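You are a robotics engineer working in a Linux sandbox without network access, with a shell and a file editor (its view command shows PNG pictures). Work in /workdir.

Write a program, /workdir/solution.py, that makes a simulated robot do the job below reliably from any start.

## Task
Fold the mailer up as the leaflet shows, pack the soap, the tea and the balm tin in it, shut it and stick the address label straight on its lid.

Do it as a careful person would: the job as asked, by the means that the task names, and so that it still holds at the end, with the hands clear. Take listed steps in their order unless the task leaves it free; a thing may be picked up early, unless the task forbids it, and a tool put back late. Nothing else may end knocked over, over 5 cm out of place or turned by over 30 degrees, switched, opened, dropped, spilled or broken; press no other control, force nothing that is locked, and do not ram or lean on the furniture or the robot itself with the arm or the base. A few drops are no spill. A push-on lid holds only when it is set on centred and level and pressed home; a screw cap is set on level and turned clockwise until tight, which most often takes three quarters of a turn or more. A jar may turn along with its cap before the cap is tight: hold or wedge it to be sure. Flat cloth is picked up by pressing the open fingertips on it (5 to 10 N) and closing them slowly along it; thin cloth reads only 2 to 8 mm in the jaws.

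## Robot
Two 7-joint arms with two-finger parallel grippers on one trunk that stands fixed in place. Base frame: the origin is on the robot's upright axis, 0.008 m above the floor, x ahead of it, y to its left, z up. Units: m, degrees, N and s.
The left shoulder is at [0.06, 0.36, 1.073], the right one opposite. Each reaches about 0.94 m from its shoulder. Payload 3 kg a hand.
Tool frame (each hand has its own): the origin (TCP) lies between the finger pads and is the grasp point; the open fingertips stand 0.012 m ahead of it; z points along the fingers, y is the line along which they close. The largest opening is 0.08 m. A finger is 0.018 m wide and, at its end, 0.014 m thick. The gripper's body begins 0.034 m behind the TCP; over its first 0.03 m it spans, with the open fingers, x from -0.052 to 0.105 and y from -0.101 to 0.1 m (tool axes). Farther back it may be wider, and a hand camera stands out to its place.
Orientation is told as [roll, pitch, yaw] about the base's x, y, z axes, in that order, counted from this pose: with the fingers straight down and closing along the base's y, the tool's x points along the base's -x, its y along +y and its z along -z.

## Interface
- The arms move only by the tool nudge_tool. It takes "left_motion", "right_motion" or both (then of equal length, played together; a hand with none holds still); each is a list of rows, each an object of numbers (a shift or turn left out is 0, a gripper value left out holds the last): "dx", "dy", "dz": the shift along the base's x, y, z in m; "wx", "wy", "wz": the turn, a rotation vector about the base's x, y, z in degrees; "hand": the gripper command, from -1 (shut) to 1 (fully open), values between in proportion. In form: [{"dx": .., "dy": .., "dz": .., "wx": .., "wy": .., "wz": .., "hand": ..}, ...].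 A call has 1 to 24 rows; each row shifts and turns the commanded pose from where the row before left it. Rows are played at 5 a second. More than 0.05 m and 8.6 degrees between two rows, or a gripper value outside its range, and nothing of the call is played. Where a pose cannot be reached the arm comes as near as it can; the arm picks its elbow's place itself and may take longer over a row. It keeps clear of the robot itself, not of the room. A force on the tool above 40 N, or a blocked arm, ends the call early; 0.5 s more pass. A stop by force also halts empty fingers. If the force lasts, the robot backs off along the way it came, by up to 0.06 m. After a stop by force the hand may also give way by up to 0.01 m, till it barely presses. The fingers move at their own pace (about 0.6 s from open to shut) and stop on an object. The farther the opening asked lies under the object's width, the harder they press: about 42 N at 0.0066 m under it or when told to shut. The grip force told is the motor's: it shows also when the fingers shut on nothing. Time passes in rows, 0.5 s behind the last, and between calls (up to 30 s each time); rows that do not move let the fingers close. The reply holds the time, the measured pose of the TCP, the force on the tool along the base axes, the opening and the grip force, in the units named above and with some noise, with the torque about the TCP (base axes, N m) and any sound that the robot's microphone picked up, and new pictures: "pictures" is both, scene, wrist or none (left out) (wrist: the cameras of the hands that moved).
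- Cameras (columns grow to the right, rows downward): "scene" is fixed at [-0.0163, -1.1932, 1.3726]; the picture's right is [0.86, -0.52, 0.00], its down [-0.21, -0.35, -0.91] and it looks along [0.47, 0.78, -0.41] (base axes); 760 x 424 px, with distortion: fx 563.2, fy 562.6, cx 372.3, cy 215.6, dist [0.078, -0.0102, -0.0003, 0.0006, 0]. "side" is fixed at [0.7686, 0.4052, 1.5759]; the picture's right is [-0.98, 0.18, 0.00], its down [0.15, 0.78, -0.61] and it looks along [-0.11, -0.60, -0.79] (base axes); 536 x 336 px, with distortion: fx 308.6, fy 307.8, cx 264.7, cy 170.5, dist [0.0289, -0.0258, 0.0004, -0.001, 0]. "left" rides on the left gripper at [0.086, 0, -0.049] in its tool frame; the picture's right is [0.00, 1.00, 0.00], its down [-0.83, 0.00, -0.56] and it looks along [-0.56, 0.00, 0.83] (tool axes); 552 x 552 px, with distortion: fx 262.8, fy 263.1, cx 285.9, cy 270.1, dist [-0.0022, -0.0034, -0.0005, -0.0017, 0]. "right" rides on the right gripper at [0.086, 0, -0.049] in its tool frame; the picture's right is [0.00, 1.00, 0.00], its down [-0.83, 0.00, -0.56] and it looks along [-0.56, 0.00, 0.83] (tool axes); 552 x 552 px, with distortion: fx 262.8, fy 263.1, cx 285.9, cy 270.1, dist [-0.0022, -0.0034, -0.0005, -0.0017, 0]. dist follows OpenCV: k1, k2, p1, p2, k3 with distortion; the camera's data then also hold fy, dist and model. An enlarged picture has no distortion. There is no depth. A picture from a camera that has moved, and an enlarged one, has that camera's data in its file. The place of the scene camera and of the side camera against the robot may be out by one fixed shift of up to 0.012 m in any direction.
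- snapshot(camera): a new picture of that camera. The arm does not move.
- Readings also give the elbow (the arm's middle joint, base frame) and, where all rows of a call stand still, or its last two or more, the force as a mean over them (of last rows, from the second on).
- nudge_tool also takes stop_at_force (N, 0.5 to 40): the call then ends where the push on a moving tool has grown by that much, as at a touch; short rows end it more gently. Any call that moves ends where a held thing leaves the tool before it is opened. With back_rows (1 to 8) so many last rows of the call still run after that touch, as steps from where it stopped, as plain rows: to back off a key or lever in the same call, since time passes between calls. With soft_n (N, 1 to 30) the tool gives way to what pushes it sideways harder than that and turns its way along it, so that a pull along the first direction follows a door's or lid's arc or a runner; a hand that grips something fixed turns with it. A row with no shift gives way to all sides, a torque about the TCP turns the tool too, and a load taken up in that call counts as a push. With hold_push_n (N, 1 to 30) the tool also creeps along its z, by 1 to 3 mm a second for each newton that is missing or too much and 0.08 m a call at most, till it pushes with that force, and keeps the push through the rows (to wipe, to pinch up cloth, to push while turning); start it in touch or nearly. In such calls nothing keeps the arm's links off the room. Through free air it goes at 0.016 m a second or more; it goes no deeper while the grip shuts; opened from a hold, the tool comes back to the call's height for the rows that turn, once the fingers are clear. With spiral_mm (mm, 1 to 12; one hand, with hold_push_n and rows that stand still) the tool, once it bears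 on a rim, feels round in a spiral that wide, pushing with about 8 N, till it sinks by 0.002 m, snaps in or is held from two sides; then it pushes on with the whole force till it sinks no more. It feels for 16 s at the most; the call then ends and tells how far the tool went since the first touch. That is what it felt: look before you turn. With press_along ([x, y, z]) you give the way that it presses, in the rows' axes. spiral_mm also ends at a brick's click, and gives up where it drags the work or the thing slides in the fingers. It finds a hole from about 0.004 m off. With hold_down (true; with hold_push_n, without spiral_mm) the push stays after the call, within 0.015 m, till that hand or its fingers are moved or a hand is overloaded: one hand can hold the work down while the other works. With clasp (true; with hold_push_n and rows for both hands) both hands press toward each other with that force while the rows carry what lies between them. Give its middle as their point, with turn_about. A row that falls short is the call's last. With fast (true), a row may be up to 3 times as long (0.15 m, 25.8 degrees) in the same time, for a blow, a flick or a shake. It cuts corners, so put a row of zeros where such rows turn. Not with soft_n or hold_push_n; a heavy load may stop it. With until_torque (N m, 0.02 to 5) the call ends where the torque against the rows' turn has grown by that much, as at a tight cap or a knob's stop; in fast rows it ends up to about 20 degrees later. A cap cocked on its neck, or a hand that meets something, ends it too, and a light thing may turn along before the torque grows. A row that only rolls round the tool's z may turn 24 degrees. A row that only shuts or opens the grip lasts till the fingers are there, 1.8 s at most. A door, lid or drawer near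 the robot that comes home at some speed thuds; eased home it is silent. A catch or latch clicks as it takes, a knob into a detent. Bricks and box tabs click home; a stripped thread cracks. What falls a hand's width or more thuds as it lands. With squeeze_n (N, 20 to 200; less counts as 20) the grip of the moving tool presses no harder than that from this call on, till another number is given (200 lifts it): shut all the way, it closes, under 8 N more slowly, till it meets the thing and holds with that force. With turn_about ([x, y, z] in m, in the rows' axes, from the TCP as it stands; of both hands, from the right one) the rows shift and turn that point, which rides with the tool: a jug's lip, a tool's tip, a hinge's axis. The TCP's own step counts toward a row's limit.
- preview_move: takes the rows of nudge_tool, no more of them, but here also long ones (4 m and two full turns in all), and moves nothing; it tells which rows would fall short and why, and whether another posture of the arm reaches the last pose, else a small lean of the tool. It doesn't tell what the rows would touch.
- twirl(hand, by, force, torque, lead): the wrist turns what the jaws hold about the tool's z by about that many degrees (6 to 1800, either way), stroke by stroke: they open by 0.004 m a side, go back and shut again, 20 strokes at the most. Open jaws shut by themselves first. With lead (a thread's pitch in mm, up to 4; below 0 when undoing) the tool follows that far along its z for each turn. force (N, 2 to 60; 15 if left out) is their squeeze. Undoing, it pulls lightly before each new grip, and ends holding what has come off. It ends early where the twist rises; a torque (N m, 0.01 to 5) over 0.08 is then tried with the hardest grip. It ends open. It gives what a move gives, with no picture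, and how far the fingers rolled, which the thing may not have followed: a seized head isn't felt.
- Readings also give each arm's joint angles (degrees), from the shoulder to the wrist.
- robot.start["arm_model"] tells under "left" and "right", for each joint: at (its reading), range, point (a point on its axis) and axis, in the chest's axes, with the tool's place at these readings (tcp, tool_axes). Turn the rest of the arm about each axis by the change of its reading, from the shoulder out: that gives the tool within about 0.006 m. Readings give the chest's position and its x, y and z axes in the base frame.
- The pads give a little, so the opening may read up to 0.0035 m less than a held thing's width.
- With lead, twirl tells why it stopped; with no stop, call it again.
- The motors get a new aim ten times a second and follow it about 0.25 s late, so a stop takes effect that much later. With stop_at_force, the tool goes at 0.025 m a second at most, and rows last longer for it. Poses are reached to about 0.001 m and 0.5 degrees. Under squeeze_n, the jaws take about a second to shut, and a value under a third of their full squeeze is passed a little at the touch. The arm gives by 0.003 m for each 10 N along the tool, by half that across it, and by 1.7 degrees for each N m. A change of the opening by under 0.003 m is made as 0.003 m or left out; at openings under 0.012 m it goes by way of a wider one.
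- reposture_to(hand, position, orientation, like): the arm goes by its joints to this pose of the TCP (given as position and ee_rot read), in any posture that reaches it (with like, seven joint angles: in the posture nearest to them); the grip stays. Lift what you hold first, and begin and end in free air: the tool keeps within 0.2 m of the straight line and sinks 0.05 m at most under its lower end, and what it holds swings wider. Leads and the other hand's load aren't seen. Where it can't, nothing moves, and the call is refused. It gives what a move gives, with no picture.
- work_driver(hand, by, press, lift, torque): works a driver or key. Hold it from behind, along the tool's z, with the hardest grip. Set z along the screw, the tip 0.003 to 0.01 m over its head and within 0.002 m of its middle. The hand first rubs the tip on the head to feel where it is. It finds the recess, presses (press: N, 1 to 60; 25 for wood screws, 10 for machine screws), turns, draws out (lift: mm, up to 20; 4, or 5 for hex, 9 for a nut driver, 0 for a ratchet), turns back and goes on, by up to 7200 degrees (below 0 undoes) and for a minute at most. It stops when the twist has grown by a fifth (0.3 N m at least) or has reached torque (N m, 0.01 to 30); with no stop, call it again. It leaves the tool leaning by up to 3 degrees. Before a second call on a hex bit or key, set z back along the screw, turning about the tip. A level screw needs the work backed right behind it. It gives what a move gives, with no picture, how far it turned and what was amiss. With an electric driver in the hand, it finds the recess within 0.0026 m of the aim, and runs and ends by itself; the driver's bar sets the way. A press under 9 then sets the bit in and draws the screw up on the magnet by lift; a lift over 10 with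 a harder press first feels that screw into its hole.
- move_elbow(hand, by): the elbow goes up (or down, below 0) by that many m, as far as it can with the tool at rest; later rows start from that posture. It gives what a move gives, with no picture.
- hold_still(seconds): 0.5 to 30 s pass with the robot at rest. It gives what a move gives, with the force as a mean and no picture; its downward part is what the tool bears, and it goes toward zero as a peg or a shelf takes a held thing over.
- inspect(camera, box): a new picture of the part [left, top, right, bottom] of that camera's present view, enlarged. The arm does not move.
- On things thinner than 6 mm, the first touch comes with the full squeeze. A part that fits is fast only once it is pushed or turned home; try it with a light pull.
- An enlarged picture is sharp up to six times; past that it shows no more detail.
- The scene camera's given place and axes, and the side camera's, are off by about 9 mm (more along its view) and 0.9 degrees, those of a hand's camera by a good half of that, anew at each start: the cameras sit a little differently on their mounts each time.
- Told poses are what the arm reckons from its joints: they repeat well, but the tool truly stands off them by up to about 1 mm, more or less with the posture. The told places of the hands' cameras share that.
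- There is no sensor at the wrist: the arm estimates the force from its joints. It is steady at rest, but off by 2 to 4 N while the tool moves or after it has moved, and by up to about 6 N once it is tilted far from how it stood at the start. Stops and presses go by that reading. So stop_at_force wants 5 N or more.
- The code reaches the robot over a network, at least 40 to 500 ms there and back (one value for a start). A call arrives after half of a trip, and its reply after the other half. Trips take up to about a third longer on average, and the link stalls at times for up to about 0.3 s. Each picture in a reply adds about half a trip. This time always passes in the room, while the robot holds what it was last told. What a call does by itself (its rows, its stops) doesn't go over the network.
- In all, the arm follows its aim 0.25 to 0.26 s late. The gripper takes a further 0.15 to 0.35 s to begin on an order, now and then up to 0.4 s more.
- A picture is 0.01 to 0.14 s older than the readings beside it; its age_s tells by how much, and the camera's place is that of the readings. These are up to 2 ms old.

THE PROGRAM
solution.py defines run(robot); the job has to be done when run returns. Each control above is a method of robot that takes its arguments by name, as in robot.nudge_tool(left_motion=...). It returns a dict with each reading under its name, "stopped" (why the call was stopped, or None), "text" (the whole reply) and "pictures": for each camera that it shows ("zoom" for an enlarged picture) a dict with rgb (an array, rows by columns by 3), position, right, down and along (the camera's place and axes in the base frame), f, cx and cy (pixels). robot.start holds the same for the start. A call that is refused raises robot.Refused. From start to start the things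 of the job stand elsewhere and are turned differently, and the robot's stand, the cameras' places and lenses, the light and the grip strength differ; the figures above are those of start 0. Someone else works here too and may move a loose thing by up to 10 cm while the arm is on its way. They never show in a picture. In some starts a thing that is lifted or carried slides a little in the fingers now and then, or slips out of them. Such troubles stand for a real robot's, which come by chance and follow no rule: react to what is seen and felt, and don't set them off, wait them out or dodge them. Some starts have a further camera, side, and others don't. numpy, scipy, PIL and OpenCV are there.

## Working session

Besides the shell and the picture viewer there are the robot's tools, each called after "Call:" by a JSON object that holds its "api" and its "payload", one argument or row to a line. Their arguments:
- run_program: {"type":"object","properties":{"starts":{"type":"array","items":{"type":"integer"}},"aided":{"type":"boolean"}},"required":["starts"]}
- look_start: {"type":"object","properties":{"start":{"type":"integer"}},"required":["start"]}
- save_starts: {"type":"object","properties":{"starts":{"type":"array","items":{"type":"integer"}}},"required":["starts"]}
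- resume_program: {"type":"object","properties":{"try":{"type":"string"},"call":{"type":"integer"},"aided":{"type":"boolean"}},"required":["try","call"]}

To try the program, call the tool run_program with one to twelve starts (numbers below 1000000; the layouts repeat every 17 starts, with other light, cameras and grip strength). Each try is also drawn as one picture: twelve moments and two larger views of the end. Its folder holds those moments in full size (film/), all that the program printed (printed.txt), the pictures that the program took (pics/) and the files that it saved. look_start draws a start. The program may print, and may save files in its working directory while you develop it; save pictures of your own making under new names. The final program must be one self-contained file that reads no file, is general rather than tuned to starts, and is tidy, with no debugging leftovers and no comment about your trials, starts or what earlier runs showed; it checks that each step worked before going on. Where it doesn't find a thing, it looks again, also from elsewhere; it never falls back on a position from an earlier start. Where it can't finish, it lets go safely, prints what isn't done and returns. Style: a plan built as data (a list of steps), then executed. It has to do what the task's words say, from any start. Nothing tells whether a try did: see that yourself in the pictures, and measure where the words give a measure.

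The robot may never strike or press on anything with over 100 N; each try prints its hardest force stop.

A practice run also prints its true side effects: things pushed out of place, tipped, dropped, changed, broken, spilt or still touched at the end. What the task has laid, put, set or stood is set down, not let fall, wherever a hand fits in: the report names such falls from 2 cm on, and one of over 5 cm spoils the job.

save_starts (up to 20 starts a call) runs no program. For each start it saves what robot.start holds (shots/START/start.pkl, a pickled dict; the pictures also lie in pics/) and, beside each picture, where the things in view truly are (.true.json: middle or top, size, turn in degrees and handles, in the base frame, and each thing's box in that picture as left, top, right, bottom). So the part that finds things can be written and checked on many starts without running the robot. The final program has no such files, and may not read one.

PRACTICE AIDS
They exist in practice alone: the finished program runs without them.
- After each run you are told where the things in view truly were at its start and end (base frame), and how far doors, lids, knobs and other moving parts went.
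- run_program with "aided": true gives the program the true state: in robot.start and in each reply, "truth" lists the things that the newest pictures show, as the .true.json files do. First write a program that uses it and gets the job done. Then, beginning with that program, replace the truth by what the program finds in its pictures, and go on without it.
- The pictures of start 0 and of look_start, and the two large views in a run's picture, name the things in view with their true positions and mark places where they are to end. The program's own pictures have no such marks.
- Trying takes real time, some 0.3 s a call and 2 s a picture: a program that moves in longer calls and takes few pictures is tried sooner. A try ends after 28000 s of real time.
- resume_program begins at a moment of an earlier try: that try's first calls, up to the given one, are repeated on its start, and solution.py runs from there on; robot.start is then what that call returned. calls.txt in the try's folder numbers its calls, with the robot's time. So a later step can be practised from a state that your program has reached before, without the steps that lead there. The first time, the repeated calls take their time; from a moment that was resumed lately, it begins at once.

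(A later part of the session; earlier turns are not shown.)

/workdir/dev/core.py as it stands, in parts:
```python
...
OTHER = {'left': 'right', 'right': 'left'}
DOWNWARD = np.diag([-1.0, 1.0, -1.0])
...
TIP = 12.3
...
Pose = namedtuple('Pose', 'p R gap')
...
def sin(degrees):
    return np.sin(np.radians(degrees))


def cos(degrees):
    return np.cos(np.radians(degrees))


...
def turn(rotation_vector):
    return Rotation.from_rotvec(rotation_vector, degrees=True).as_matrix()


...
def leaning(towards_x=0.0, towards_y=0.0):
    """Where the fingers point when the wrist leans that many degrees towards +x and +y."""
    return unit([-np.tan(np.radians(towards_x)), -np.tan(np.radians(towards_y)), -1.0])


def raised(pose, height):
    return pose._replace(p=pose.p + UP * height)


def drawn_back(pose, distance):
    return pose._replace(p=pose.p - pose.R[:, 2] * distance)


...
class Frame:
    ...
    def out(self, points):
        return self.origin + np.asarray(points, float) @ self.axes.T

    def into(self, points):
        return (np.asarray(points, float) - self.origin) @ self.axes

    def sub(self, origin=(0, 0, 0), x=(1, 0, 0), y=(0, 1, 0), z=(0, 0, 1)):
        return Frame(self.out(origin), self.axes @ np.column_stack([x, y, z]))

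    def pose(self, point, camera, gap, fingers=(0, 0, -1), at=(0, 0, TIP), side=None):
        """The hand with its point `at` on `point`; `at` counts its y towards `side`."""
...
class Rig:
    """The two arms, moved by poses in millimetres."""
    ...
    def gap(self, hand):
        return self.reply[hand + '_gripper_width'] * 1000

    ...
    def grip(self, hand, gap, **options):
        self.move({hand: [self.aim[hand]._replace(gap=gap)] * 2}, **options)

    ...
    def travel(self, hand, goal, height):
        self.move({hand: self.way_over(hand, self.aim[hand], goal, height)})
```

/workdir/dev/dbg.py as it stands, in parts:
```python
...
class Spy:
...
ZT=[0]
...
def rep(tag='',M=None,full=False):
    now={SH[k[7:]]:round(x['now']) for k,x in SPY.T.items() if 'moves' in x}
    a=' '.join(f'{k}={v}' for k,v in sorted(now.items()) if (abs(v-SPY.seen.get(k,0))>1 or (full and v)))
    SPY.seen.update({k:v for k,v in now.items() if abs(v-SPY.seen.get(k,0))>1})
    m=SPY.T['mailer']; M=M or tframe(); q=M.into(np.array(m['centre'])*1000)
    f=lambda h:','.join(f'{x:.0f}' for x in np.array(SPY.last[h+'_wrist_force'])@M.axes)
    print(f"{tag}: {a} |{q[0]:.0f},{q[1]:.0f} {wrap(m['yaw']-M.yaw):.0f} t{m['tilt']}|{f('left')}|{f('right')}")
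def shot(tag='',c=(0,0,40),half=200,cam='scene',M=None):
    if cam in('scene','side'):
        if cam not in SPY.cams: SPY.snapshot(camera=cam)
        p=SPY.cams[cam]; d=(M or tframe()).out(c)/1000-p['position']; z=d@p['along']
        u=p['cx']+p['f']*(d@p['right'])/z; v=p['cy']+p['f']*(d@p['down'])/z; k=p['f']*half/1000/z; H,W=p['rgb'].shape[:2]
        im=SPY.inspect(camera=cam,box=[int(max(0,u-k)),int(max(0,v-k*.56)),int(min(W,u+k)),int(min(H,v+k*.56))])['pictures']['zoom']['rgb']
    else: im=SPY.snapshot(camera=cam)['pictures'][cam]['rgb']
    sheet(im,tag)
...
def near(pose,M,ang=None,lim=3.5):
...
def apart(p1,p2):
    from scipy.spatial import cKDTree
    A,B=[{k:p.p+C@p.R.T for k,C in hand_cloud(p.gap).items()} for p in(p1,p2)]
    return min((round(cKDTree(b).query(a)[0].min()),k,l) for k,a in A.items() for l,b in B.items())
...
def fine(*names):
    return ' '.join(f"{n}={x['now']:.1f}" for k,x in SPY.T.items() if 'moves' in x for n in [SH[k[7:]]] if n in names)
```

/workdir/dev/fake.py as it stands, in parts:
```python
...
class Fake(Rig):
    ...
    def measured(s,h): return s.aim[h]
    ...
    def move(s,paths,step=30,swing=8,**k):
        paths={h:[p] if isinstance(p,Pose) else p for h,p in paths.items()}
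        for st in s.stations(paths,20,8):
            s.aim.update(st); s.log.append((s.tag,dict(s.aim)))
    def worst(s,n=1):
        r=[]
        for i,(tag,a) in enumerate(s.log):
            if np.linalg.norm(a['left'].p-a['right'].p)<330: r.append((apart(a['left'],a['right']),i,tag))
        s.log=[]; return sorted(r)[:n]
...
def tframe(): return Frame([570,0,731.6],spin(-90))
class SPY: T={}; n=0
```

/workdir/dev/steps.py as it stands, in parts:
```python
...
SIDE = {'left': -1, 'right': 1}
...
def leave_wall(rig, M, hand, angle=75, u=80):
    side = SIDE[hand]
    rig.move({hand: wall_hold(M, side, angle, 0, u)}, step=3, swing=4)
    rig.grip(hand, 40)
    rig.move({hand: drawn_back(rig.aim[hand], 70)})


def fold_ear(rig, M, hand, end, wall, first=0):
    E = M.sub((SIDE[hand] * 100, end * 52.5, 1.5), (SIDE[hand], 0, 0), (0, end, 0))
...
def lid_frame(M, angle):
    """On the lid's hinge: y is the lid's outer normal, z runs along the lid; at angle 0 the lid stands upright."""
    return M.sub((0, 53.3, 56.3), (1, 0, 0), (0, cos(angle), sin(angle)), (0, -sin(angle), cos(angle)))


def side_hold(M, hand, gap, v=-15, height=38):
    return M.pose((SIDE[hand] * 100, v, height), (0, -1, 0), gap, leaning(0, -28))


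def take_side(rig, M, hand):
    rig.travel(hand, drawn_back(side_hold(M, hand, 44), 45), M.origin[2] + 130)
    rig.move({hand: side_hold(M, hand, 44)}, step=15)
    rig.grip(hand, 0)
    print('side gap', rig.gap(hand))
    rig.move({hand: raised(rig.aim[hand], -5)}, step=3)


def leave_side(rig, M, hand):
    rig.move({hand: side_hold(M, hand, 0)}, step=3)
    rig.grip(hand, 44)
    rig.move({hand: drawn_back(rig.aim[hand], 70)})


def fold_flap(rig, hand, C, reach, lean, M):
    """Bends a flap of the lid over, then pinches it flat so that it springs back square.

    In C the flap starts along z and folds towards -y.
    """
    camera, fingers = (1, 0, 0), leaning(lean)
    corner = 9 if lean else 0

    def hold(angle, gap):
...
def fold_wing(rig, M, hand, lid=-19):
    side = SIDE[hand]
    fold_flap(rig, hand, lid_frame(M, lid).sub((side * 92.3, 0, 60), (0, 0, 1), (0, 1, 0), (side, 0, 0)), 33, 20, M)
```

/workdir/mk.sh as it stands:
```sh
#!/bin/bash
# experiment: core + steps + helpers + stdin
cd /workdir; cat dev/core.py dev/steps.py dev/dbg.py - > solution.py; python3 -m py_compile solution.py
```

```bash
cd /workdir && sed -i 's/gap, leaning(0, -28))/gap, leaning(0, -36))/; s/(side, 0, 0)), 33, 20, M)/(side, 0, 0)), 33, 32, M)/' dev/steps.py && cat >> dev/steps.py <<'E'


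def shut_lid(rig, M):
    guide = M.pose((-40, -53, 55.6), (0, -1, 0), 24, leaning(0, -33), (1, 0, TIP))

    def push(angle, off=0.0):
        return lid_frame(M, angle).pose((30, 1.5 + off, 82), (0, cos(angle), -sin(angle)), 30,
                                        turn((-angle, 0, 0)) @ leaning(0, 8), (-9, 0, TIP))

    def st(t): rep(f"{t} {apart(rig.measured('left'),rig.measured('right'))[0]}",M)
    rig.travel('left', drawn_back(guide, 15), M.origin[2] + 120)
    rig.move({'left': raised(guide, -3)}, step=4); st('guide')
    rig.travel('right', push(-22, 10), M.origin[2] + 200)
    for a,b in((-15,15),(20,45),(48,54),(56,60),(62,66),(68,74)):
        rig.move({'right': [push(angle) for angle in np.linspace(a,b,5)]}); st(b)
    rig.move({'left': [drawn_back(guide, 15), drawn_back(guide, 80)]}); st('off')
    for a in (80,86,90,92,94):
        rig.move({'right': push(a)},step=3); st(a)
    rig.move({'right': raised(push(90), 60)},step=8); st('up')
E
cat > /tmp/e.py <<'E'
def run(robot):
    rig=Rig(Spy(robot)); ZT[0]=731.6
    M=tframe()
    leave_side(rig,M,'left')
    rig.move({'left':Pose(M.out((-230,-60,220)),DOWNWARD,60)})
    take_side(rig,M,'right')
    fold_wing(rig,M,'left',-15)
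    leave_side(rig,M,'right')
    rig.move({'left':Pose(M.out((-200,-60,220)),DOWNWARD,60),'right':Pose(M.out((200,-60,220)),DOWNWARD,60)}); print(SPY.n)
    try: shut_lid(rig,tframe())
    finally:
        rep('end',M,True); print(SPY.n)
        shot('w', M=M,c=(0,0,60)); shot('s',M=M,cam='side')
E
./mk.sh < /tmp/e.py
```

```text
(no output)
```

Call:
{"api": "resume_program", "payload": {
  "try": "066_start15",
  "call": 193,
  "aided": true
}}

```text
start 15: the program crashed; ended at 471 s after 39 calls; force stops 1, the hardest at 44 N; side effects: order box front is still touched; order box lid is still touched; order box flap is still touched; picture: runs/067_start15/film.png
truly, at the start (base frame, m): mailer middle [0.647, -0.155, 0.733], turned -1.0 degrees; soap middle [0.563, 0.153, 0.743], turned -77.0 degrees; mailer inside top [0.648, -0.151, 0.735], turned -1.0 degrees; tea middle [0.764, 0.209, 0.743], turned -60.0 degrees; balm tin middle [0.639, -0.331, 0.742], turned 17.0 degrees; address label middle [0.814, -0.453, 0.807], turned -118.0 degrees; mailer left front ear middle [0.524, -0.232, 0.733], turned to -0.0 degrees (shut 90.0, open 0.0); mailer left inner wall middle [0.455, -0.153, 0.733], turned to -0.0 degrees (shut 90.0, open 0.0); mailer left wall top middle [0.486, -0.153, 0.733], turned to -0.0 degrees (shut 90.0, open 0.0); mailer left outer wall middle [0.516, -0.153, 0.733], turned to -0.0 degrees (shut 90.0, open 0.0); mailer left lid wing middle [0.538, 0.005, 0.733], turned to 0.0 degrees (shut 90.0, open 0.0); mailer left back ear middle [0.526, -0.075, 0.733], turned to 0.0 degrees (shut 90.0, open 0.0); mailer front wall middle [0.646, -0.235, 0.733], turned to -0.0 degrees (shut 90.0, open 0.0); mailer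 tuck flap middle [0.651, 0.078, 0.733], turned to -0.0 degrees (shut 90.0, open 0.0); mailer lid middle [0.65, 0.003, 0.733], turned to -0.0 degrees (shut 90.0, open 0.0); mailer back wall middle [0.649, -0.075, 0.733], turned to -0.0 degrees (shut 90.0, open 0.0)
truly, at the end (base frame, m): mailer middle [0.568, -0.001, 0.733], turned -91.0 degrees; soap middle [0.495, 0.296, 0.743], turned -45.0 degrees; tea middle [0.772, 0.238, 0.743], turned -84.0 degrees; balm tin middle [0.639, -0.331, 0.742], turned 17.0 degrees; address label middle [0.814, -0.453, 0.807], turned -118.0 degrees; mailer lid middle [0.578, -0.001, 0.818], turned to 52.7 degrees (shut 90.0, open 0.0); mailer tuck flap middle [0.522, 0.0, 0.829], turned to 88.0 degrees (shut 90.0, open 0.0); mailer front wall middle [0.516, 0.0, 0.76], turned to 89.3 degrees (shut 90.0, open 0.0); mailer right lid wing middle [0.565, -0.091, 0.802], turned to 94.9 degrees (shut 90.0, open 0.0); mailer left lid wing middle [0.567, 0.09, 0.802], turned to 94.8 degrees (shut 90.0, open 0.0); mailer left wall top middle [0.57, 0.099, 0.789], turned to 80.7 degrees (shut 90.0, open 0.0); mailer right wall top middle [0.567, -0.101, 0.789], turned to 83.6 degrees (shut 90.0, open 0.0); mailer left inner wall middle [0.569, 0.096, 0.762], turned to 98.5 degrees (shut 90.0, open 0.0); mailer left outer wall middle [0.57, 0.103, 0.761], turned to 89.6 degrees (shut 90.0, open 0.0); mailer back wall middle [0.62, -0.001, 0.761], turned to 91.4 degrees (shut 90.0, open 0.0); mailer right inner wall middle [0.567, -0.097, 0.762], turned to 95.6 degrees (shut 90.0, open 0.0)
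truly, parts that move: mailer left front ear turns from 90 (shut) to 0 (open) degrees: -0 at the start, -0 to 89.5 on the way, 89.5 at the end; mailer left inner wall turns from 90 (shut) to 0 (open) degrees: -0 at the start, -0 to 100 on the way, 98.5 at the end; mailer left wall top turns from 90 (shut) to 0 (open) degrees: -0 at the start, -0 to 80.7 on the way, 80.7 at the end; mailer left outer wall turns from 90 (shut) to 0 (open) degrees: -0 at the start, -0 to 90.4 on the way, 89.6 at the end; mailer left lid wing turns from 90 (shut) to 0 (open) degrees: 0 at the start, -1.2 to 172 on the way, 94.8 at the end; mailer left back ear turns from 90 (shut) to 0 (open) degrees: 0 at the start, 0 to 0 on the way, 0 at the end; mailer front wall turns from 90 (shut) to 0 (open) degrees: -0 at the start, -0 to 91.4 on the way, 89.3 at the end; mailer tuck flap turns from 90 (shut) to 0 (open) degrees: -0 at the start, -0 to 172 on the way, 88 at the end
side gap 9.700000000000001
pinched 2.9 136 : B=90 F=90 LI=98 LO=90 LT=81 Lid=-16 RI=97 RO=90 RT=84 RW=95 Tk=95 |-0,-1 0 t0|2,3,5|-1,-2,12
bent 2.9 21 : LW=88 |-1,-1 0 t0|-3,-0,9|-4,2,11
let go 37.9 101 : LW=43 |-0,-1 0 t0|-1,1,2|-1,-1,12
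swept 37.9 103 f+/RI -1x126: LW=102 |-0,-1 0 t1|-5,4,4|-1,-2,11
135 28.4 95 f+/RI -1x127: LW=129 Lid=-18 |1,-0 -1 t1|-3,3,2|-1,-2,12
flat 5.7 105 f+/RI -1x128: LW=172 Lid=-16 |1,-0 -1 t1|-3,3,3|-0,-1,12
rest 62.2 123 : LW=95 |1,-1 0 t0|1,2,3|-1,-1,12
25
guide 72:  |0,1 0 t0|-1,-1,13|0,-1,-1
15 70: Lid=13 |0,1 0 t0|0,-0,13|1,1,-0
45 36: Lid=42 |0,1 0 t0|-0,-1,13|2,3,1
54 31: Lid=52 |0,1 0 t0|-0,-1,13|2,3,3
60 30: Tk=93 |0,1 0 t0|-2,-4,14|1,10,13
66 30: F=88 Tk=90 |0,1 0 t0|-3,-10,14|1,14,26
  >>35 stopped in row 5 (right hand): the force on the tool passed its limit at 44 N (the readings are from after the stop); the commande
end: B=91 F=89 LI=98 LO=90 LT=81 LW=95 Lid=53 RI=96 RO=90 RT=84 RW=95 Tk=88 |-0,-2 -1 t0|-3,1,2|-0,2,4
35
Traceback (most recent call last):
  File "solution.py", line 657, in run
    try: shut_lid(rig,tframe())
         ~~~~~~~~^^^^^^^^^^^^^^
  File "solution.py", line 533, in shut_lid
    rig.move({'right': [push(angle) for angle in np.linspace(a,b,5)]}); st(b)
    ~~~~~~~~^^^^^^^^^^^^^^^^^^^^^^^^^^^^^^^^^^^^^^^^^^^^^^^^^^^^^^^^^^
  File "solution.py", line 169, in move
    raise Trouble(reason)
<run_path>.Trouble: stopped in row 5 (right hand): the force on the tool passed its limit at 44 N (the readings are from after the stop); the commanded pose is now the measured one
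```

```bash
cd /workdir; python3 - <<'E'
s=open('dev/steps.py').read()
i=s.index('def shut_lid')
s=s[:i]+'''def shut_lid(rig, M):
    stop = M.pose((-89, -52, 59), (0, -1, 0), 24, leaning(0, -30), (1, 26, TIP), (1, 0, 0))

    def push(angle, gap, lean, reach=62.0, off=0.0):
        point = M.into(lid_frame(M, angle).out((45, 1.5 + off, reach)))
        return M.pose(point, (1, 0, 0), gap, leaning(0, lean), (0, gap / 2, TIP), (0, 1, 0))

    def st(t): rep(f"{t} {rig.gap('right'):.1f} {apart(rig.measured('left'),rig.measured('right'))[0]}",M)
    rig.travel('left', drawn_back(stop, 15), M.origin[2] + 120)
    rig.move({'left': raised(stop, -4)}, step=4); st('guide')
    rig.travel('right', push(-18, 80, 0, 72, 20), M.origin[2] + 200)
    rig.move({'right': [push(angle, 80, 0, np.interp(angle, (0, 30), (72, 62))) for angle in range(0, 53, 4)]}); st(52)
    rig.move({'right': [push(52, gap, -4) for gap in (70, 60, 52, 46, 41, 41)]}); st('pinch')
    rig.move({'right': [push(angle, 41, 48 - angle) for angle in range(53, 70, 2)]}); st(69)
    rig.move({'right': [push(69, gap, -21) for gap in (50, 60, 70)] + [push(74, 70, 8)]}); st(74)
    rig.move({'right': [push(80, 70, 6, 90)]}, step=6); st(80)
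    rig.move({'left': [drawn_back(stop, 15), drawn_back(stop, 80)]}); st('off')
    for a in (86,89,91,93):
        rig.move({'right': push(a, 70, 3, 90)},step=3); st(a)
    rig.move({'right': raised(rig.aim['right'], 60)},step=8); st('up')
'''
open('dev/steps.py','w').write(s)
E
cat > /tmp/e.py <<'E'
def run(robot):
    rig=Rig(Spy(robot)); ZT[0]=731.6
    try: shut_lid(rig,tframe())
    finally:
        rep('end',None,True); print(SPY.n)
        shot('w',c=(0,0,60)); shot('s',cam='side')
E
./mk.sh < /tmp/e.py
```

```text
(no output)
```

Call:
{"api": "resume_program", "payload": {
  "try": "067_start15",
  "call": 218,
  "aided": true
}}

```text
start 15: the program crashed; ended at 476 s after 14 calls; force stops 1, the hardest at 41 N; side effects: order box lid is still touched; order box flap is still touched; picture: runs/068_start15/film.png
truly, at the start (base frame, m): mailer middle [0.647, -0.155, 0.733], turned -1.0 degrees; soap middle [0.563, 0.153, 0.743], turned -77.0 degrees; mailer inside top [0.648, -0.151, 0.735], turned -1.0 degrees; tea middle [0.764, 0.209, 0.743], turned -60.0 degrees; balm tin middle [0.639, -0.331, 0.742], turned 17.0 degrees; address label middle [0.814, -0.453, 0.807], turned -118.0 degrees; mailer left front ear middle [0.524, -0.232, 0.733], turned to -0.0 degrees (shut 90.0, open 0.0); mailer left inner wall middle [0.455, -0.153, 0.733], turned to -0.0 degrees (shut 90.0, open 0.0); mailer left wall top middle [0.486, -0.153, 0.733], turned to -0.0 degrees (shut 90.0, open 0.0); mailer left outer wall middle [0.516, -0.153, 0.733], turned to -0.0 degrees (shut 90.0, open 0.0); mailer left lid wing middle [0.538, 0.005, 0.733], turned to 0.0 degrees (shut 90.0, open 0.0); mailer left back ear middle [0.526,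 -0.075, 0.733], turned to 0.0 degrees (shut 90.0, open 0.0); mailer front wall middle [0.646, -0.235, 0.733], turned to -0.0 degrees (shut 90.0, open 0.0); mailer tuck flap middle [0.651, 0.078, 0.733], turned to -0.0 degrees (shut 90.0, open 0.0); mailer lid middle [0.65, 0.003, 0.733], turned to -0.0 degrees (shut 90.0, open 0.0); mailer back wall middle [0.649, -0.075, 0.733], turned to -0.0 degrees (shut 90.0, open 0.0)
truly, at the end (base frame, m): mailer middle [0.517, -0.005, 0.733], turned -100.0 degrees; soap middle [0.495, 0.296, 0.743], turned -45.0 degrees; tea middle [0.772, 0.238, 0.743], turned -84.0 degrees; balm tin middle [0.639, -0.331, 0.742], turned 17.0 degrees; address label middle [0.814, -0.453, 0.807], turned -118.0 degrees; mailer tuck flap middle [0.489, 0.0, 0.857], turned to 85.4 degrees (shut 90.0, open 0.0); mailer lid middle [0.539, -0.009, 0.829], turned to 36.1 degrees (shut 90.0, open 0.0); mailer right lid wing middle [0.507, -0.095, 0.818], turned to 94.8 degrees (shut 90.0, open 0.0); mailer right wall top middle [0.501, -0.104, 0.789], turned to 83.7 degrees (shut 90.0, open 0.0); mailer left lid wing middle [0.538, 0.083, 0.818], turned to 94.7 degrees (shut 90.0, open 0.0); mailer right inner wall middle [0.501, -0.1, 0.762], turned to 95.5 degrees (shut 90.0, open 0.0); mailer front wall middle [0.466, 0.003, 0.761], turned to 90.2 degrees (shut 90.0, open 0.0); mailer right outer wall middle [0.5, -0.107, 0.761], turned to 89.5 degrees (shut 90.0, open 0.0); mailer back wall middle [0.569, -0.014, 0.761], turned to 90.8 degrees (shut 90.0, open 0.0); mailer left wall top middle [0.534, 0.094, 0.789], turned to 81.3 degrees (shut 90.0, open 0.0); mailer left front ear middle [0.505, 0.098, 0.76], turned to 89.5 degrees (shut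 90.0, open 0.0)
truly, parts that move: mailer left front ear turns from 90 (shut) to 0 (open) degrees: -0 at the start, -0 to 89.5 on the way, 89.5 at the end; mailer left inner wall turns from 90 (shut) to 0 (open) degrees: -0 at the start, -0 to 99.8 on the way, 97.8 at the end; mailer left wall top turns from 90 (shut) to 0 (open) degrees: -0 at the start, -0 to 81.3 on the way, 81.3 at the end; mailer left outer wall turns from 90 (shut) to 0 (open) degrees: -0 at the start, -0 to 89.7 on the way, 89.6 at the end; mailer left lid wing turns from 90 (shut) to 0 (open) degrees: 0 at the start, -1.2 to 172 on the way, 94.7 at the end; mailer left back ear turns from 90 (shut) to 0 (open) degrees: 0 at the start, 0 to 0 on the way, 0 at the end; mailer front wall turns from 90 (shut) to 0 (open) degrees: -0 at the start, -0 to 90.2 on the way, 90.2 at the end; mailer tuck flap turns from 90 (shut) to 0 (open) degrees: -0 at the start, -0 to 101 on the way, 85.4 at the end
guide 59.6 125: B=90 F=90 LFe=90 LI=98 LO=90 LT=81 LW=95 Lid=-16 RBe=90 RI=96 RO=90 RT=84 RW=95 Tk=95 |0,1 0 t0|-1,-1,7|-0,-1,-1
52 79.9 14: Lid=25 |8,-19 -12 t0|0,0,7|0,-1,15
pinch 54.9 27: B=87 Lid=27 Tk=101 |8,-17 -12 t0|-1,2,6|6,-9,23
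69 53.9 1: Lid=48 |8,-14 -11 t0|1,1,4|-2,-8,27
74 77.8 13: Lid=40 Tk=75 |10,-11 -9 t0|-2,0,15|4,7,15
80 73.9 9: Lid=38 Tk=83 |12,-32 -12 t0|-8,-18,15|0,34,18
off 76.4 19: B=91 |9,-46 -10 t0|0,3,-1|5,6,29
  >>10 stopped in row 4 (right hand): the force on the tool passed its limit at 41 N (the readings are from after the stop); the commande
end: B=91 F=90 LFe=90 LI=98 LO=90 LT=81 LW=95 Lid=35 RBe=90 RI=96 RO=90 RT=84 RW=95 Tk=86 |0,0 0 t0|-1,3,-1|2,-2,11
10
Traceback (most recent call last):
  File "solution.py", line 653, in run
    try: shut_lid(rig,tframe())
         ~~~~~~~~^^^^^^^^^^^^^^
  File "solution.py", line 539, in shut_lid
    rig.move({'right': push(a, 70, 3, 90)},step=3); st(a)
    ~~~~~~~~^^^^^^^^^^^^^^^^^^^^^^^^^^^^^^^^^^^^^^
  File "solution.py", line 169, in move
    raise Trouble(reason)
<run_path>.Trouble: stopped in row 4 (right hand): the force on the tool passed its limit at 41 N (the readings are from after the stop); the commanded pose is now the measured one
```

```bash
cd /workdir; python3 - <<'E'
s=open('dev/steps.py').read()
i=s.index('def shut_lid')
s=s[:i]+'''def shut_lid(rig, M):
    def guide(v, height):
        return M.pose((-22, v, height), (0, -1, 0), 70, leaning(0, -33), (-9, 0, TIP))

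    def push(angle, reach=None, off=0.0):
        point = lid_frame(M, angle).out((22, 1.5 + off, reach or np.interp(angle, (10, 45), (82, 64))))
        return M.pose(M.into(point), (0, 1, 0), 30, leaning(0, 8), (-9, 0, TIP))

    def st(t): rep(f"{t} {apart(rig.measured('left'),rig.measured('right'))[0]}",M)
    rig.travel('left', guide(-52, 75), M.origin[2] + 120)
    rig.move({'left': guide(-44.5, 58)}, step=4); st('guide')
    rig.travel('right', push(-22, off=10), M.origin[2] + 200)
    rig.move({'right': [push(angle) for angle in range(-14, 53, 6)]}); st(52)
    rig.move({'left': [guide(-48, 65), guide(-72, 72)]}, step=6); st('away')
    rig.move({'right': [push(angle) for angle in (55, 58, 61)]}); st(61)
    rig.move({'left': guide(-40, 72)}, step=5); st('in')
    rig.move({'right': [push(angle) for angle in (64, 67, 70, 73)], 'left': [guide(v, 71) for v in (-41, -42, -43, -44)]}); st(73)
    rig.move({'left': [guide(-70, 72), guide(-110, 130)]}, step=10); st('off')
    rig.move({'right': [push(80), push(84, 88)]}, step=6); st(84)
    for a in (88,90,92,94):
        rig.move({'right': push(a, 88)},step=3); st(a)
    rig.move({'right': raised(rig.aim['right'], 60)},step=8); st('up')
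'''
open('dev/steps.py','w').write(s)
E
./mk.sh < /tmp/e.py
```

```text
(no output)
```

Call:
{"api": "resume_program", "payload": {
  "try": "067_start15",
  "call": 218,
  "aided": true
}}

```text
start 15: the program ran to its end; ended at 483 s after 20 calls; force stops 0; side effects: none; picture: runs/069_start15/film.png
truly, at the start (base frame, m): mailer middle [0.647, -0.155, 0.733], turned -1.0 degrees; soap middle [0.563, 0.153, 0.743], turned -77.0 degrees; mailer inside top [0.648, -0.151, 0.735], turned -1.0 degrees; tea middle [0.764, 0.209, 0.743], turned -60.0 degrees; balm tin middle [0.639, -0.331, 0.742], turned 17.0 degrees; address label middle [0.814, -0.453, 0.807], turned -118.0 degrees; mailer left front ear middle [0.524, -0.232, 0.733], turned to -0.0 degrees (shut 90.0, open 0.0); mailer left inner wall middle [0.455, -0.153, 0.733], turned to -0.0 degrees (shut 90.0, open 0.0); mailer left wall top middle [0.486, -0.153, 0.733], turned to -0.0 degrees (shut 90.0, open 0.0); mailer left outer wall middle [0.516, -0.153, 0.733], turned to -0.0 degrees (shut 90.0, open 0.0); mailer left lid wing middle [0.538, 0.005, 0.733], turned to 0.0 degrees (shut 90.0, open 0.0); mailer left back ear middle [0.526, -0.075, 0.733], turned to 0.0 degrees (shut 90.0, open 0.0); mailer front wall middle [0.646, -0.235, 0.733], turned to -0.0 degrees (shut 90.0, open 0.0); mailer tuck flap middle [0.651, 0.078, 0.733], turned to -0.0 degrees (shut 90.0, open 0.0); mailer lid middle [0.65, 0.003, 0.733], turned to -0.0 degrees (shut 90.0, open 0.0); mailer back wall middle [0.649, -0.075, 0.733], turned to -0.0 degrees (shut 90.0, open 0.0)
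truly, at the end (base frame, m): mailer middle [0.543, 0.0, 0.733], turned -90.0 degrees; soap middle [0.495, 0.296, 0.743], turned -45.0 degrees; tea middle [0.772, 0.238, 0.743], turned -84.0 degrees; balm tin middle [0.639, -0.331, 0.742], turned 17.0 degrees; address label middle [0.814, -0.453, 0.807], turned -118.0 degrees; mailer lid middle [0.548, 0.0, 0.81], turned to 63.8 degrees (shut 90.0, open 0.0); mailer tuck flap middle [0.497, 0.0, 0.807], turned to 103.9 degrees (shut 90.0, open 0.0); mailer right lid wing middle [0.539, -0.09, 0.792], turned to 94.9 degrees (shut 90.0, open 0.0); mailer right wall top middle [0.543, -0.1, 0.789], turned to 83.6 degrees (shut 90.0, open 0.0); mailer back wall middle [0.595, 0.0, 0.761], turned to 91.2 degrees (shut 90.0, open 0.0); mailer front wall middle [0.49, 0.0, 0.76], turned to 89.3 degrees (shut 90.0, open 0.0); mailer right inner wall middle [0.543, -0.096, 0.762], turned to 95.6 degrees (shut 90.0, open 0.0); mailer right outer wall middle [0.543, -0.103, 0.761], turned to 89.5 degrees (shut 90.0, open 0.0); mailer right front ear middle [0.513, -0.1, 0.76], turned to 89.4 degrees (shut 90.0, open 0.0); mailer left lid wing middle [0.539, 0.091, 0.792], turned to 94.7 degrees (shut 90.0, open 0.0); mailer left wall top middle [0.543, 0.1, 0.789], turned to 80.7 degrees (shut 90.0, open 0.0)
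truly, parts that move: mailer left front ear turns from 90 (shut) to 0 (open) degrees: -0 at the start, -0 to -0 on the way, -0 at the end; mailer left inner wall turns from 90 (shut) to 0 (open) degrees: -0 at the start, -0 to 98.5 on the way, 98.5 at the end; mailer left wall top turns from 90 (shut) to 0 (open) degrees: -0 at the start, -0 to 80.7 on the way, 80.7 at the end; mailer left outer wall turns from 90 (shut) to 0 (open) degrees: -0 at the start, -0 to 89.6 on the way, 89.6 at the end; mailer left lid wing turns from 90 (shut) to 0 (open) degrees: 0 at the start, 0 to 94.8 on the way, 94.7 at the end; mailer left back ear turns from 90 (shut) to 0 (open) degrees: 0 at the start, 0 to 89.5 on the way, 89.5 at the end; mailer front wall turns from 90 (shut) to 0 (open) degrees: -0 at the start, -0 to 91.2 on the way, 89.3 at the end; mailer tuck flap turns from 90 (shut) to 0 (open) degrees: -0 at the start, -0 to 118.5 on the way, 103.9 at the end
guide 61: B=90 F=91 LBe=90 LI=98 LO=90 LT=81 LW=95 Lid=-16 RFe=90 RI=96 RO=90 RT=84 RW=95 |0,1 0 t0|-1,-0,11|-0,-1,-1
52 15: Lid=49 Tk=94 |0,1 0 t0|-1,-1,11|3,0,5
away 32:  |0,0 0 t0|-0,3,0|2,0,4
61 24: Lid=58 |-0,-1 0 t0|0,3,0|1,0,5
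in 4: Tk=118 |0,0 0 t0|-1,-1,2|1,-0,5
73 3: Lid=70 Tk=114 |0,1 0 t0|-1,-0,1|1,1,4
off 64: Tk=104 |0,0 0 t0|0,1,-1|-0,0,3
84 39: Lid=80 Tk=99 |-0,-23 0 t0|0,1,-1|2,2,2
88 39: Lid=86 Tk=97 |-0,-23 0 t0|-0,1,-1|3,-0,6
90 39: F=89 Lid=89 Tk=95 |-0,-23 0 t0|-0,1,-1|1,1,6
92 40: Lid=92 |-0,-23 0 t0|-0,1,-1|2,-3,10
94 40:  |-0,-23 0 t0|-0,1,-0|3,-3,15
up 32: Lid=64 Tk=104 |-0,-25 0 t0|0,0,-1|-0,-0,-1
end: B=91 F=89 LBe=90 LI=98 LO=90 LT=81 LW=95 Lid=64 RFe=89 RI=96 RO=90 RT=84 RW=95 Tk=104 |0,0 0 t0|0,0,-1|-0,-0,-1
16
```

```bash
cd /workdir; python3 - <<'E'
s=open('dev/steps.py').read()
i=s.index('def fold_flap')
s=s[:i]+'''def bend_flap(rig, hand, C, lean, height):
    """Breaks the crease of a flap of the lid. In C the flap starts along z and folds towards -y."""
    def hold(angle, gap):
        flap = C.sub(y=(0, cos(angle), sin(angle)), z=(0, -sin(angle), cos(angle)))
        return flap.pose((0, 0, 30), (1, 0, 0), gap, leaning(lean), (0, 0, 0))

    rig.travel(hand, drawn_back(hold(0, 70), 45), height)
    rig.move({hand: hold(0, 70)})
    rig.grip(hand, 0)
    rig.move({hand: [hold(angle, 0) for angle in [*range(8, 89, 8), *range(80, 47, -8)]]})
    rig.grip(hand, 38)
    rig.move({hand: drawn_back(hold(48, 38), 50)}); rep('bent')


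def sweep_flap(rig, hand, C, lean):
    """Pushes a bent flap past square with one fingertip, the other finger behind the lid."""
    def push(angle):
        point = (0, -34 * sin(angle) + 1.5 * cos(angle), 34 * cos(angle) + 1.5 * sin(angle))
        return C.pose(point, (1, 0, 0), 38, leaning(lean), (9 * np.sign(lean), np.interp(angle, (60, 100), (28, 19)), TIP), (0, -1, 0))

    rig.move({hand: [drawn_back(push(45), 35), drawn_back(push(45), 15)]})
    rig.move({hand: [push(angle) for angle in range(45, 109, 9)]}, step=8); rep('swept')


def tuck_frame(M, hand, u, lid=-15):
    return lid_frame(M, lid).sub((SIDE[hand] * u, 0, 101.8), (SIDE[hand], 0, 0))


def fold_wing(rig, M, hand, lid=-15):
    """Pinches a wing flat on the lid, so that it springs back square."""
    side = SIDE[hand]
    C = lid_frame(M, lid).sub((side * 92.3, 0, 60), (0, 0, 1), (0, 1, 0), (side, 0, 0))

    def pinch(width, gap, height=-29):
        return C.pose((0, 1.5, height), (1, 0, 0), gap, leaning(32), (9, width / 2, TIP), (0, 1, 0))

    bend_flap(rig, hand, C, 32, M.origin[2] + 230)
    sweep_flap(rig, hand, C, 32)
    rig.move({hand: [pinch(34, 34, -17), pinch(28, 28, -24), pinch(18, 18), pinch(8, 0)]}, step=4)
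    rig.grip(hand, 0); rep(f'flat {rig.gap(hand):.1f}')
    rig.move({hand: [pinch(26, 30), pinch(56, 62), pinch(56, 62, 25)]}, step=8); rep('rest',M)


def shut_lid(rig, M, hand):
    side = SIDE[hand]

    def straddle(lid, slant, gap, tuck=111):
        reach = (gap * cos(slant) - 2) / sin(tuck)
        point = (0, -reach * sin(tuck) + 1.5 * cos(tuck), reach * cos(tuck) + 1.5 * sin(tuck))
        return tuck_frame(M, hand, 22, lid).pose(point, (1, 0, 0), gap, leaning(0, slant), (0, gap / 2, TIP), (0, -1, 0))

    def push(lid, gap=80):
        return lid_frame(M, lid).pose((side * 22, 1.5, 43), (side, 0, 0), gap, (0, -sin(lid - 6), -cos(lid - 6)), (0, gap / 2, TIP), (0, 1, 0))

    def st(t): rep(f"{t} {rig.gap(hand):.1f}",M)
    rig.travel(hand, raised(straddle(-15, 0, 38), 75), M.origin[2] + 220)
    sweep_flap(rig, hand, tuck_frame(M, hand, 22), 0)
    rig.move({hand: straddle(-12, 0, 38)}); st(f"in {apart(rig.measured('left'),rig.measured('right'))[0]}")
    leave_side(rig, M, OTHER[hand]); st('alone')
    rig.move({hand: [straddle(lid, max(0, lid * 0.8), 38) for lid in range(-5, 41, 5)]}); st(40)
    for gap in (42, 47, 52, 58):
        rig.move({hand: [straddle(40, np.degrees(np.arccos(31 / gap)), gap)] * 2}, swing=3)
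    st('wide')
    rig.move({hand: [straddle(lid, 58, 58) for lid in range(43, 62, 3)]}); st(61)
    rig.move({hand: [straddle(lid, 59, 58) for lid in (64, 67, 69)]}); st(69)
    rig.move({hand: [push(70, 65), push(71, 72), push(72), push(72)]}); st(72)
    rig.move({hand: [push(lid) for lid in range(75, 94, 3)]}); st(93)
    rig.move({hand: [push(lid) for lid in (97,101)]}); st(101)
    rig.move({hand: raised(rig.aim[hand], 80)},step=8); st('up')
'''
s=s.replace('''    rig.move({hand: drawn_back(rig.aim[hand], 70)})


def bend''','''    away = drawn_back(rig.aim[hand], 45)
    rig.move({hand: [away, away._replace(p=away.p + M.axes[:, 0] * SIDE[hand] * 130)]})


def bend''')
open('dev/steps.py','w').write(s)
E
cat > /tmp/e.py <<'E'
def lidwork(rig,M):
    take_side(rig,M,'left')
    bend_flap(rig,'right',tuck_frame(M,'right',58),0,M.origin[2]+230)
    fold_wing(rig,M,'right')
    leave_side(rig,M,'left')
    take_side(rig,M,'right')
    fold_wing(rig,M,'left'); print(SPY.n)
    shut_lid(rig,M,'left')
def run(robot):
    rig=Rig(Spy(robot)); ZT[0]=731.6
    try: lidwork(rig,tframe())
    finally:
        SPY.hold_still(seconds=10)
        shot('w',c=(0,0,60)); shot('s',cam='side')
        rep('end',None,True); print(SPY.n,fine('Lid','Tk'))
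E
./mk.sh < /tmp/e.py
cat > /tmp/o.py <<'E'
exec(open('/workdir/dev/fake.py').read()+open('/tmp/e.py').read())
r=Fake()
def rep(t,*a): r.tag=str(t)
lidwork(r,tframe()); L=r.log; print(r.worst(6))
ang=dict(F=90,B=90,LO=90,LT=82,LI=98,RO=90,RT=82,RI=98,Lid=-16,LFe=90,RFe=90,LBe=90,RBe=90,RW=95,Tk=46)
for i,(t,a) in enumerate(L):
    if t=='rest':
        n=near(a['right'],tframe(),ang,5)
        if any(k in n for k in('W','Tk','Lid')): print(i,n)
E
python3 /tmp/o.py
```

```text
side gap 0
side gap 0
0
[((19, 'wrist', 'wrist'), 56, ''), ((19, 'wrist', 'wrist'), 116, 'bent'), ((22, 'body', 'body'), 115, 'bent'), ((22, 'body', 'body'), 117, 'bent'), ((25, 'body', 'body'), 239, 'rest'), ((25, 'body', 'body'), 241, 'rest')]
172 f+/RW 5
173 f+/RW 2
174 f+/RW 2
175 f+/RW 3
176 f+/RW 4
```

```bash
cd /workdir && sed -i 's/pinch(56, 62, 25)\]/pinch(56, 62, 42)]/' dev/steps.py && ./mk.sh < /tmp/e.py
```

```text
(no output)
```

Call:
{"api": "resume_program", "payload": {
  "try": "066_start15",
  "call": 162,
  "aided": true
}}

```text
start 15: the program ran to its end; ended at 470 s after 65 calls; force stops 0; side effects: none; picture: runs/070_start15/film.png
truly, at the start (base frame, m): mailer middle [0.647, -0.155, 0.733], turned -1.0 degrees; soap middle [0.563, 0.153, 0.743], turned -77.0 degrees; mailer inside top [0.648, -0.151, 0.735], turned -1.0 degrees; tea middle [0.764, 0.209, 0.743], turned -60.0 degrees; balm tin middle [0.639, -0.331, 0.742], turned 17.0 degrees; address label middle [0.814, -0.453, 0.807], turned -118.0 degrees; mailer left front ear middle [0.524, -0.232, 0.733], turned to -0.0 degrees (shut 90.0, open 0.0); mailer left inner wall middle [0.455, -0.153, 0.733], turned to -0.0 degrees (shut 90.0, open 0.0); mailer left wall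 top middle [0.486, -0.153, 0.733], turned to -0.0 degrees (shut 90.0, open 0.0); mailer left outer wall middle [0.516, -0.153, 0.733], turned to -0.0 degrees (shut 90.0, open 0.0); mailer left lid wing middle [0.538, 0.005, 0.733], turned to 0.0 degrees (shut 90.0, open 0.0); mailer left back ear middle [0.526, -0.075, 0.733], turned to 0.0 degrees (shut 90.0, open 0.0); mailer front wall middle [0.646, -0.235, 0.733], turned to -0.0 degrees (shut 90.0, open 0.0); mailer tuck flap middle [0.651, 0.078, 0.733], turned to -0.0 degrees (shut 90.0, open 0.0); mailer lid middle [0.65, 0.003, 0.733], turned to -0.0 degrees (shut 90.0, open 0.0); mailer back wall middle [0.649, -0.075, 0.733], turned to -0.0 degrees (shut 90.0, open 0.0)
truly, at the end (base frame, m): mailer middle [0.659, 0.001, 0.733], turned -90.0 degrees; soap middle [0.495, 0.296, 0.743], turned -45.0 degrees; mailer inside top [0.663, 0.001, 0.735], turned -90.0 degrees; tea middle [0.772, 0.238, 0.743], turned -84.0 degrees; balm tin middle [0.639, -0.331, 0.742], turned 17.0 degrees; address label middle [0.814, -0.453, 0.807], turned -118.0 degrees; mailer tuck flap middle [0.61, 0.001, 0.847], turned to 56.9 degrees (shut 90.0, open 0.0); mailer lid middle [0.671, 0.001, 0.821], turned to 48.3 degrees (shut 90.0, open 0.0); mailer left lid wing middle [0.658, 0.092, 0.806], turned to 94.2 degrees (shut 90.0, open 0.0); mailer front wall middle [0.607, 0.001, 0.76], turned to 90.6 degrees (shut 90.0, open 0.0); mailer left wall top middle [0.659, 0.101, 0.789], turned to 80.6 degrees (shut 90.0, open 0.0); mailer right lid wing middle [0.658, -0.089, 0.806], turned to 94.4 degrees (shut 90.0, open 0.0); mailer left inner wall middle [0.659, 0.098, 0.762], turned to 98.6 degrees (shut 90.0, open 0.0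); mailer left outer wall middle [0.659, 0.105, 0.761], turned to 89.6 degrees (shut 90.0, open 0.0); mailer back wall middle [0.711, 0.001, 0.761], turned to 91.3 degrees (shut 90.0, open 0.0); mailer right wall top middle [0.659, -0.099, 0.789], turned to 83.7 degrees (shut 90.0, open 0.0)
truly, parts that move: mailer left front ear turns from 90 (shut) to 0 (open) degrees: -0 at the start, -0 to -0 on the way, -0 at the end; mailer left inner wall turns from 90 (shut) to 0 (open) degrees: -0 at the start, -0 to 100 on the way, 98.6 at the end; mailer left wall top turns from 90 (shut) to 0 (open) degrees: -0 at the start, -0 to 80.6 on the way, 80.6 at the end; mailer left outer wall turns from 90 (shut) to 0 (open) degrees: -0 at the start, -0 to 90.4 on the way, 89.6 at the end; mailer left lid wing turns from 90 (shut) to 0 (open) degrees: 0 at the start, -1.2 to 172 on the way, 94.2 at the end; mailer left back ear turns from 90 (shut) to 0 (open) degrees: 0 at the start, 0 to 0 on the way, 0 at the end; mailer front wall turns from 90 (shut) to 0 (open) degrees: -0 at the start, -0 to 90.6 on the way, 90.6 at the end; mailer tuck flap turns from 90 (shut) to 0 (open) degrees: -0 at the start, -0 to 107.5 on the way, 56.9 at the end
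side gap 9.700000000000001
bent: B=90 F=90 LI=100 LO=90 LT=80 Lid=-16 RI=96 RO=90 RT=84 Tk=40 |0,0 0 t0|-1,-1,11|0,-1,-1
bent: RW=40 |0,0 0 t0|-2,-2,12|-1,0,-1
swept: RW=102 |0,0 0 t1|-1,0,12|4,-1,-2
flat 5.6: RW=172 |0,0 0 t1|-1,-0,11|3,-1,0
rest: RW=94 |1,-0 0 t0|-0,-0,8|-2,0,-2
  >>25 left hand out of reach, approached as far as the arm can: row 7 (row 7: joint 6 at its end (1 is at the shoulder); short by 0.005 
side gap 9.700000000000001
  >>34 left hand out of reach, approached as far as the arm can: row 11 (row 11: the arm would meet the other arm; short by 0.004 m and 8
bent: LW=39 |0,0 0 t0|-0,2,2|-3,-0,13
swept: LW=103 Lid=-18 |0,0 0 t1|-6,0,3|-2,-2,12
flat 5.5: LW=172 Lid=-15 |0,0 0 t1|-6,-2,6|-0,-2,12
rest: LW=94 |0,0 0 t0|-0,3,3|-1,-2,12
41
swept: Lid=-8 Tk=96 |0,0 0 t0|-1,2,10|-1,-2,12
in 74 38.5: Lid=-3 Tk=105 |0,0 0 t0|-1,2,11|-1,-2,11
alone 38.5: Tk=108 |0,0 0 t0|-1,3,10|-2,-1,0
40 39.2: Lid=38 Tk=106 |1,3 -1 t0|-0,1,8|-1,-1,0
wide 58.9: Lid=43 Tk=94 |1,9 0 t0|3,0,8|-1,-1,1
61 58.7: Lid=66 Tk=82 |0,15 0 t0|-1,2,3|-1,-1,0
69 58.7: Lid=73 Tk=75 |0,18 0 t0|-2,1,3|-2,-1,0
72 79.9: Tk=63 |-1,12 0 t0|-2,3,4|-1,-1,0
93 79.7: Lid=85 Tk=52 |-1,12 0 t0|-3,-0,13|-1,-2,0
101 79.4:  |-1,91 0 t0|-1,-2,7|-2,-1,1
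up 79.8: Lid=48 Tk=57 |-1,89 0 t0|0,2,-0|-2,-1,1
end: B=91 F=91 LI=99 LO=90 LT=81 LW=94 Lid=48 RI=96 RO=90 RT=84 RW=94 Tk=57 |0,0 0 t0|0,2,-1|-2,-1,1
65 Lid=48.3 Tk=56.9
```

```bash
cd /workdir; python3 - <<'E'
s=open('dev/steps.py').read()
i=s.index('def shut_lid')
s=s[:i]+'''def tip_lid(rig, M, hand):
    """Bends the tuck flap past square and draws the lid forward by it."""
    def straddle(lid, gap=38, tuck=111):
        slant = max(0, lid * 0.8)
        reach = (38 * cos(slant) - 2) / sin(tuck)
        point = (0, -reach * sin(tuck) + 1.5 * cos(tuck), reach * cos(tuck) + 1.5 * sin(tuck))
        return tuck_frame(M, hand, 10, lid).pose(point, (1, 0, 0), gap, leaning(0, slant), (0, gap / 2, TIP), (0, -1, 0))

    rig.travel(hand, raised(straddle(-15), 75), M.origin[2] + 220)
    sweep_flap(rig, hand, tuck_frame(M, hand, 10), 0)
    rig.move({hand: straddle(-12)})
    leave_side(rig, M, OTHER[hand]); rep('alone', M)
    rig.move({hand: [straddle(lid) for lid in range(-5, 56, 5)]}); rep(55, M)
    rig.move({hand: [straddle(lid) for lid in range(50, 24, -5)]}); rep(25, M)
    rig.move({hand: raised(straddle(25), 60)}, step=6); rep('free', M)


def shut_lid(rig, M):
    def guide(lid, tuck, reach=32):
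        point = (-25, -reach * sin(tuck) + 1.5 * cos(tuck), 101.8 + reach * cos(tuck) + 1.5 * sin(tuck))
        return M.pose(M.into(lid_frame(M, lid).out(point)), (0, -1, 0), 20, leaning(0, -np.clip(lid + tuck - 92, 0, 33)), (-9, 0, TIP))

    def push(lid):
        v = max(11.5, 53.3 + (1.5 - 43.7 * sin(lid)) / cos(lid))
        return M.pose((5, v, 56.3 + ((53.3 - v) * cos(lid) + 1.5) / sin(lid)), (0, 1, 0), 80, at=(-54, 0, -40))

    def st(t): rep(f"{t} {apart(rig.measured('left'),rig.measured('right'))[0]}",M)
    rig.travel('left', guide(25, 30), M.origin[2] + 200)
    rig.travel('right', push(10), M.origin[2] + 180); st('at')
    for lid, tuck in ((27, 57), (36, 68), (45, 78), (52, 95), (58, 110), (64, 110)):
        rig.move({'left': guide(lid, tuck), 'right': push(lid + 1)}, step=5, swing=4); st(lid)
    rig.move({'left': guide(73, 108, 18), 'right': push(76)}, step=3); st(73)
    rig.move({'left': [guide(73, 60, 30), raised(guide(73, 60, 30), 40)]}); st('off')
    rig.move({'right': push(81)}, step=3); st(81)
    rig.move({'right': [raised(push(81), 50), raised(push(0), 50)]}); st('away')
    top = M.pose((0, -38, 57.8), (0, -1, 0), 60, leaning(0, -8), (9, 0, TIP))
    rig.move({'left': raised(top, 45)})
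    rig.move({'left': raised(top, -8)}, step=5); st('home')
    rig.move({'left': raised(top, 45)}, step=5); st('up')
'''
open('dev/steps.py','w').write(s)
E
cat > /tmp/e.py <<'E'
def run(robot):
    rig=Rig(Spy(robot)); ZT[0]=731.6; M=tframe()
    rig.aim['right']=raised(side_hold(M,'right',0),-5)
    try:
        tip_lid(rig,M,'left'); print(SPY.n)
        shut_lid(rig,tframe())
    finally:
        SPY.hold_still(seconds=10)
        shot('w',c=(0,0,60)); shot('s',cam='side')
        rep('end',None,True); print(SPY.n,fine('Lid','Tk'))
E
./mk.sh < /tmp/e.py
```

```text
(no output)
```

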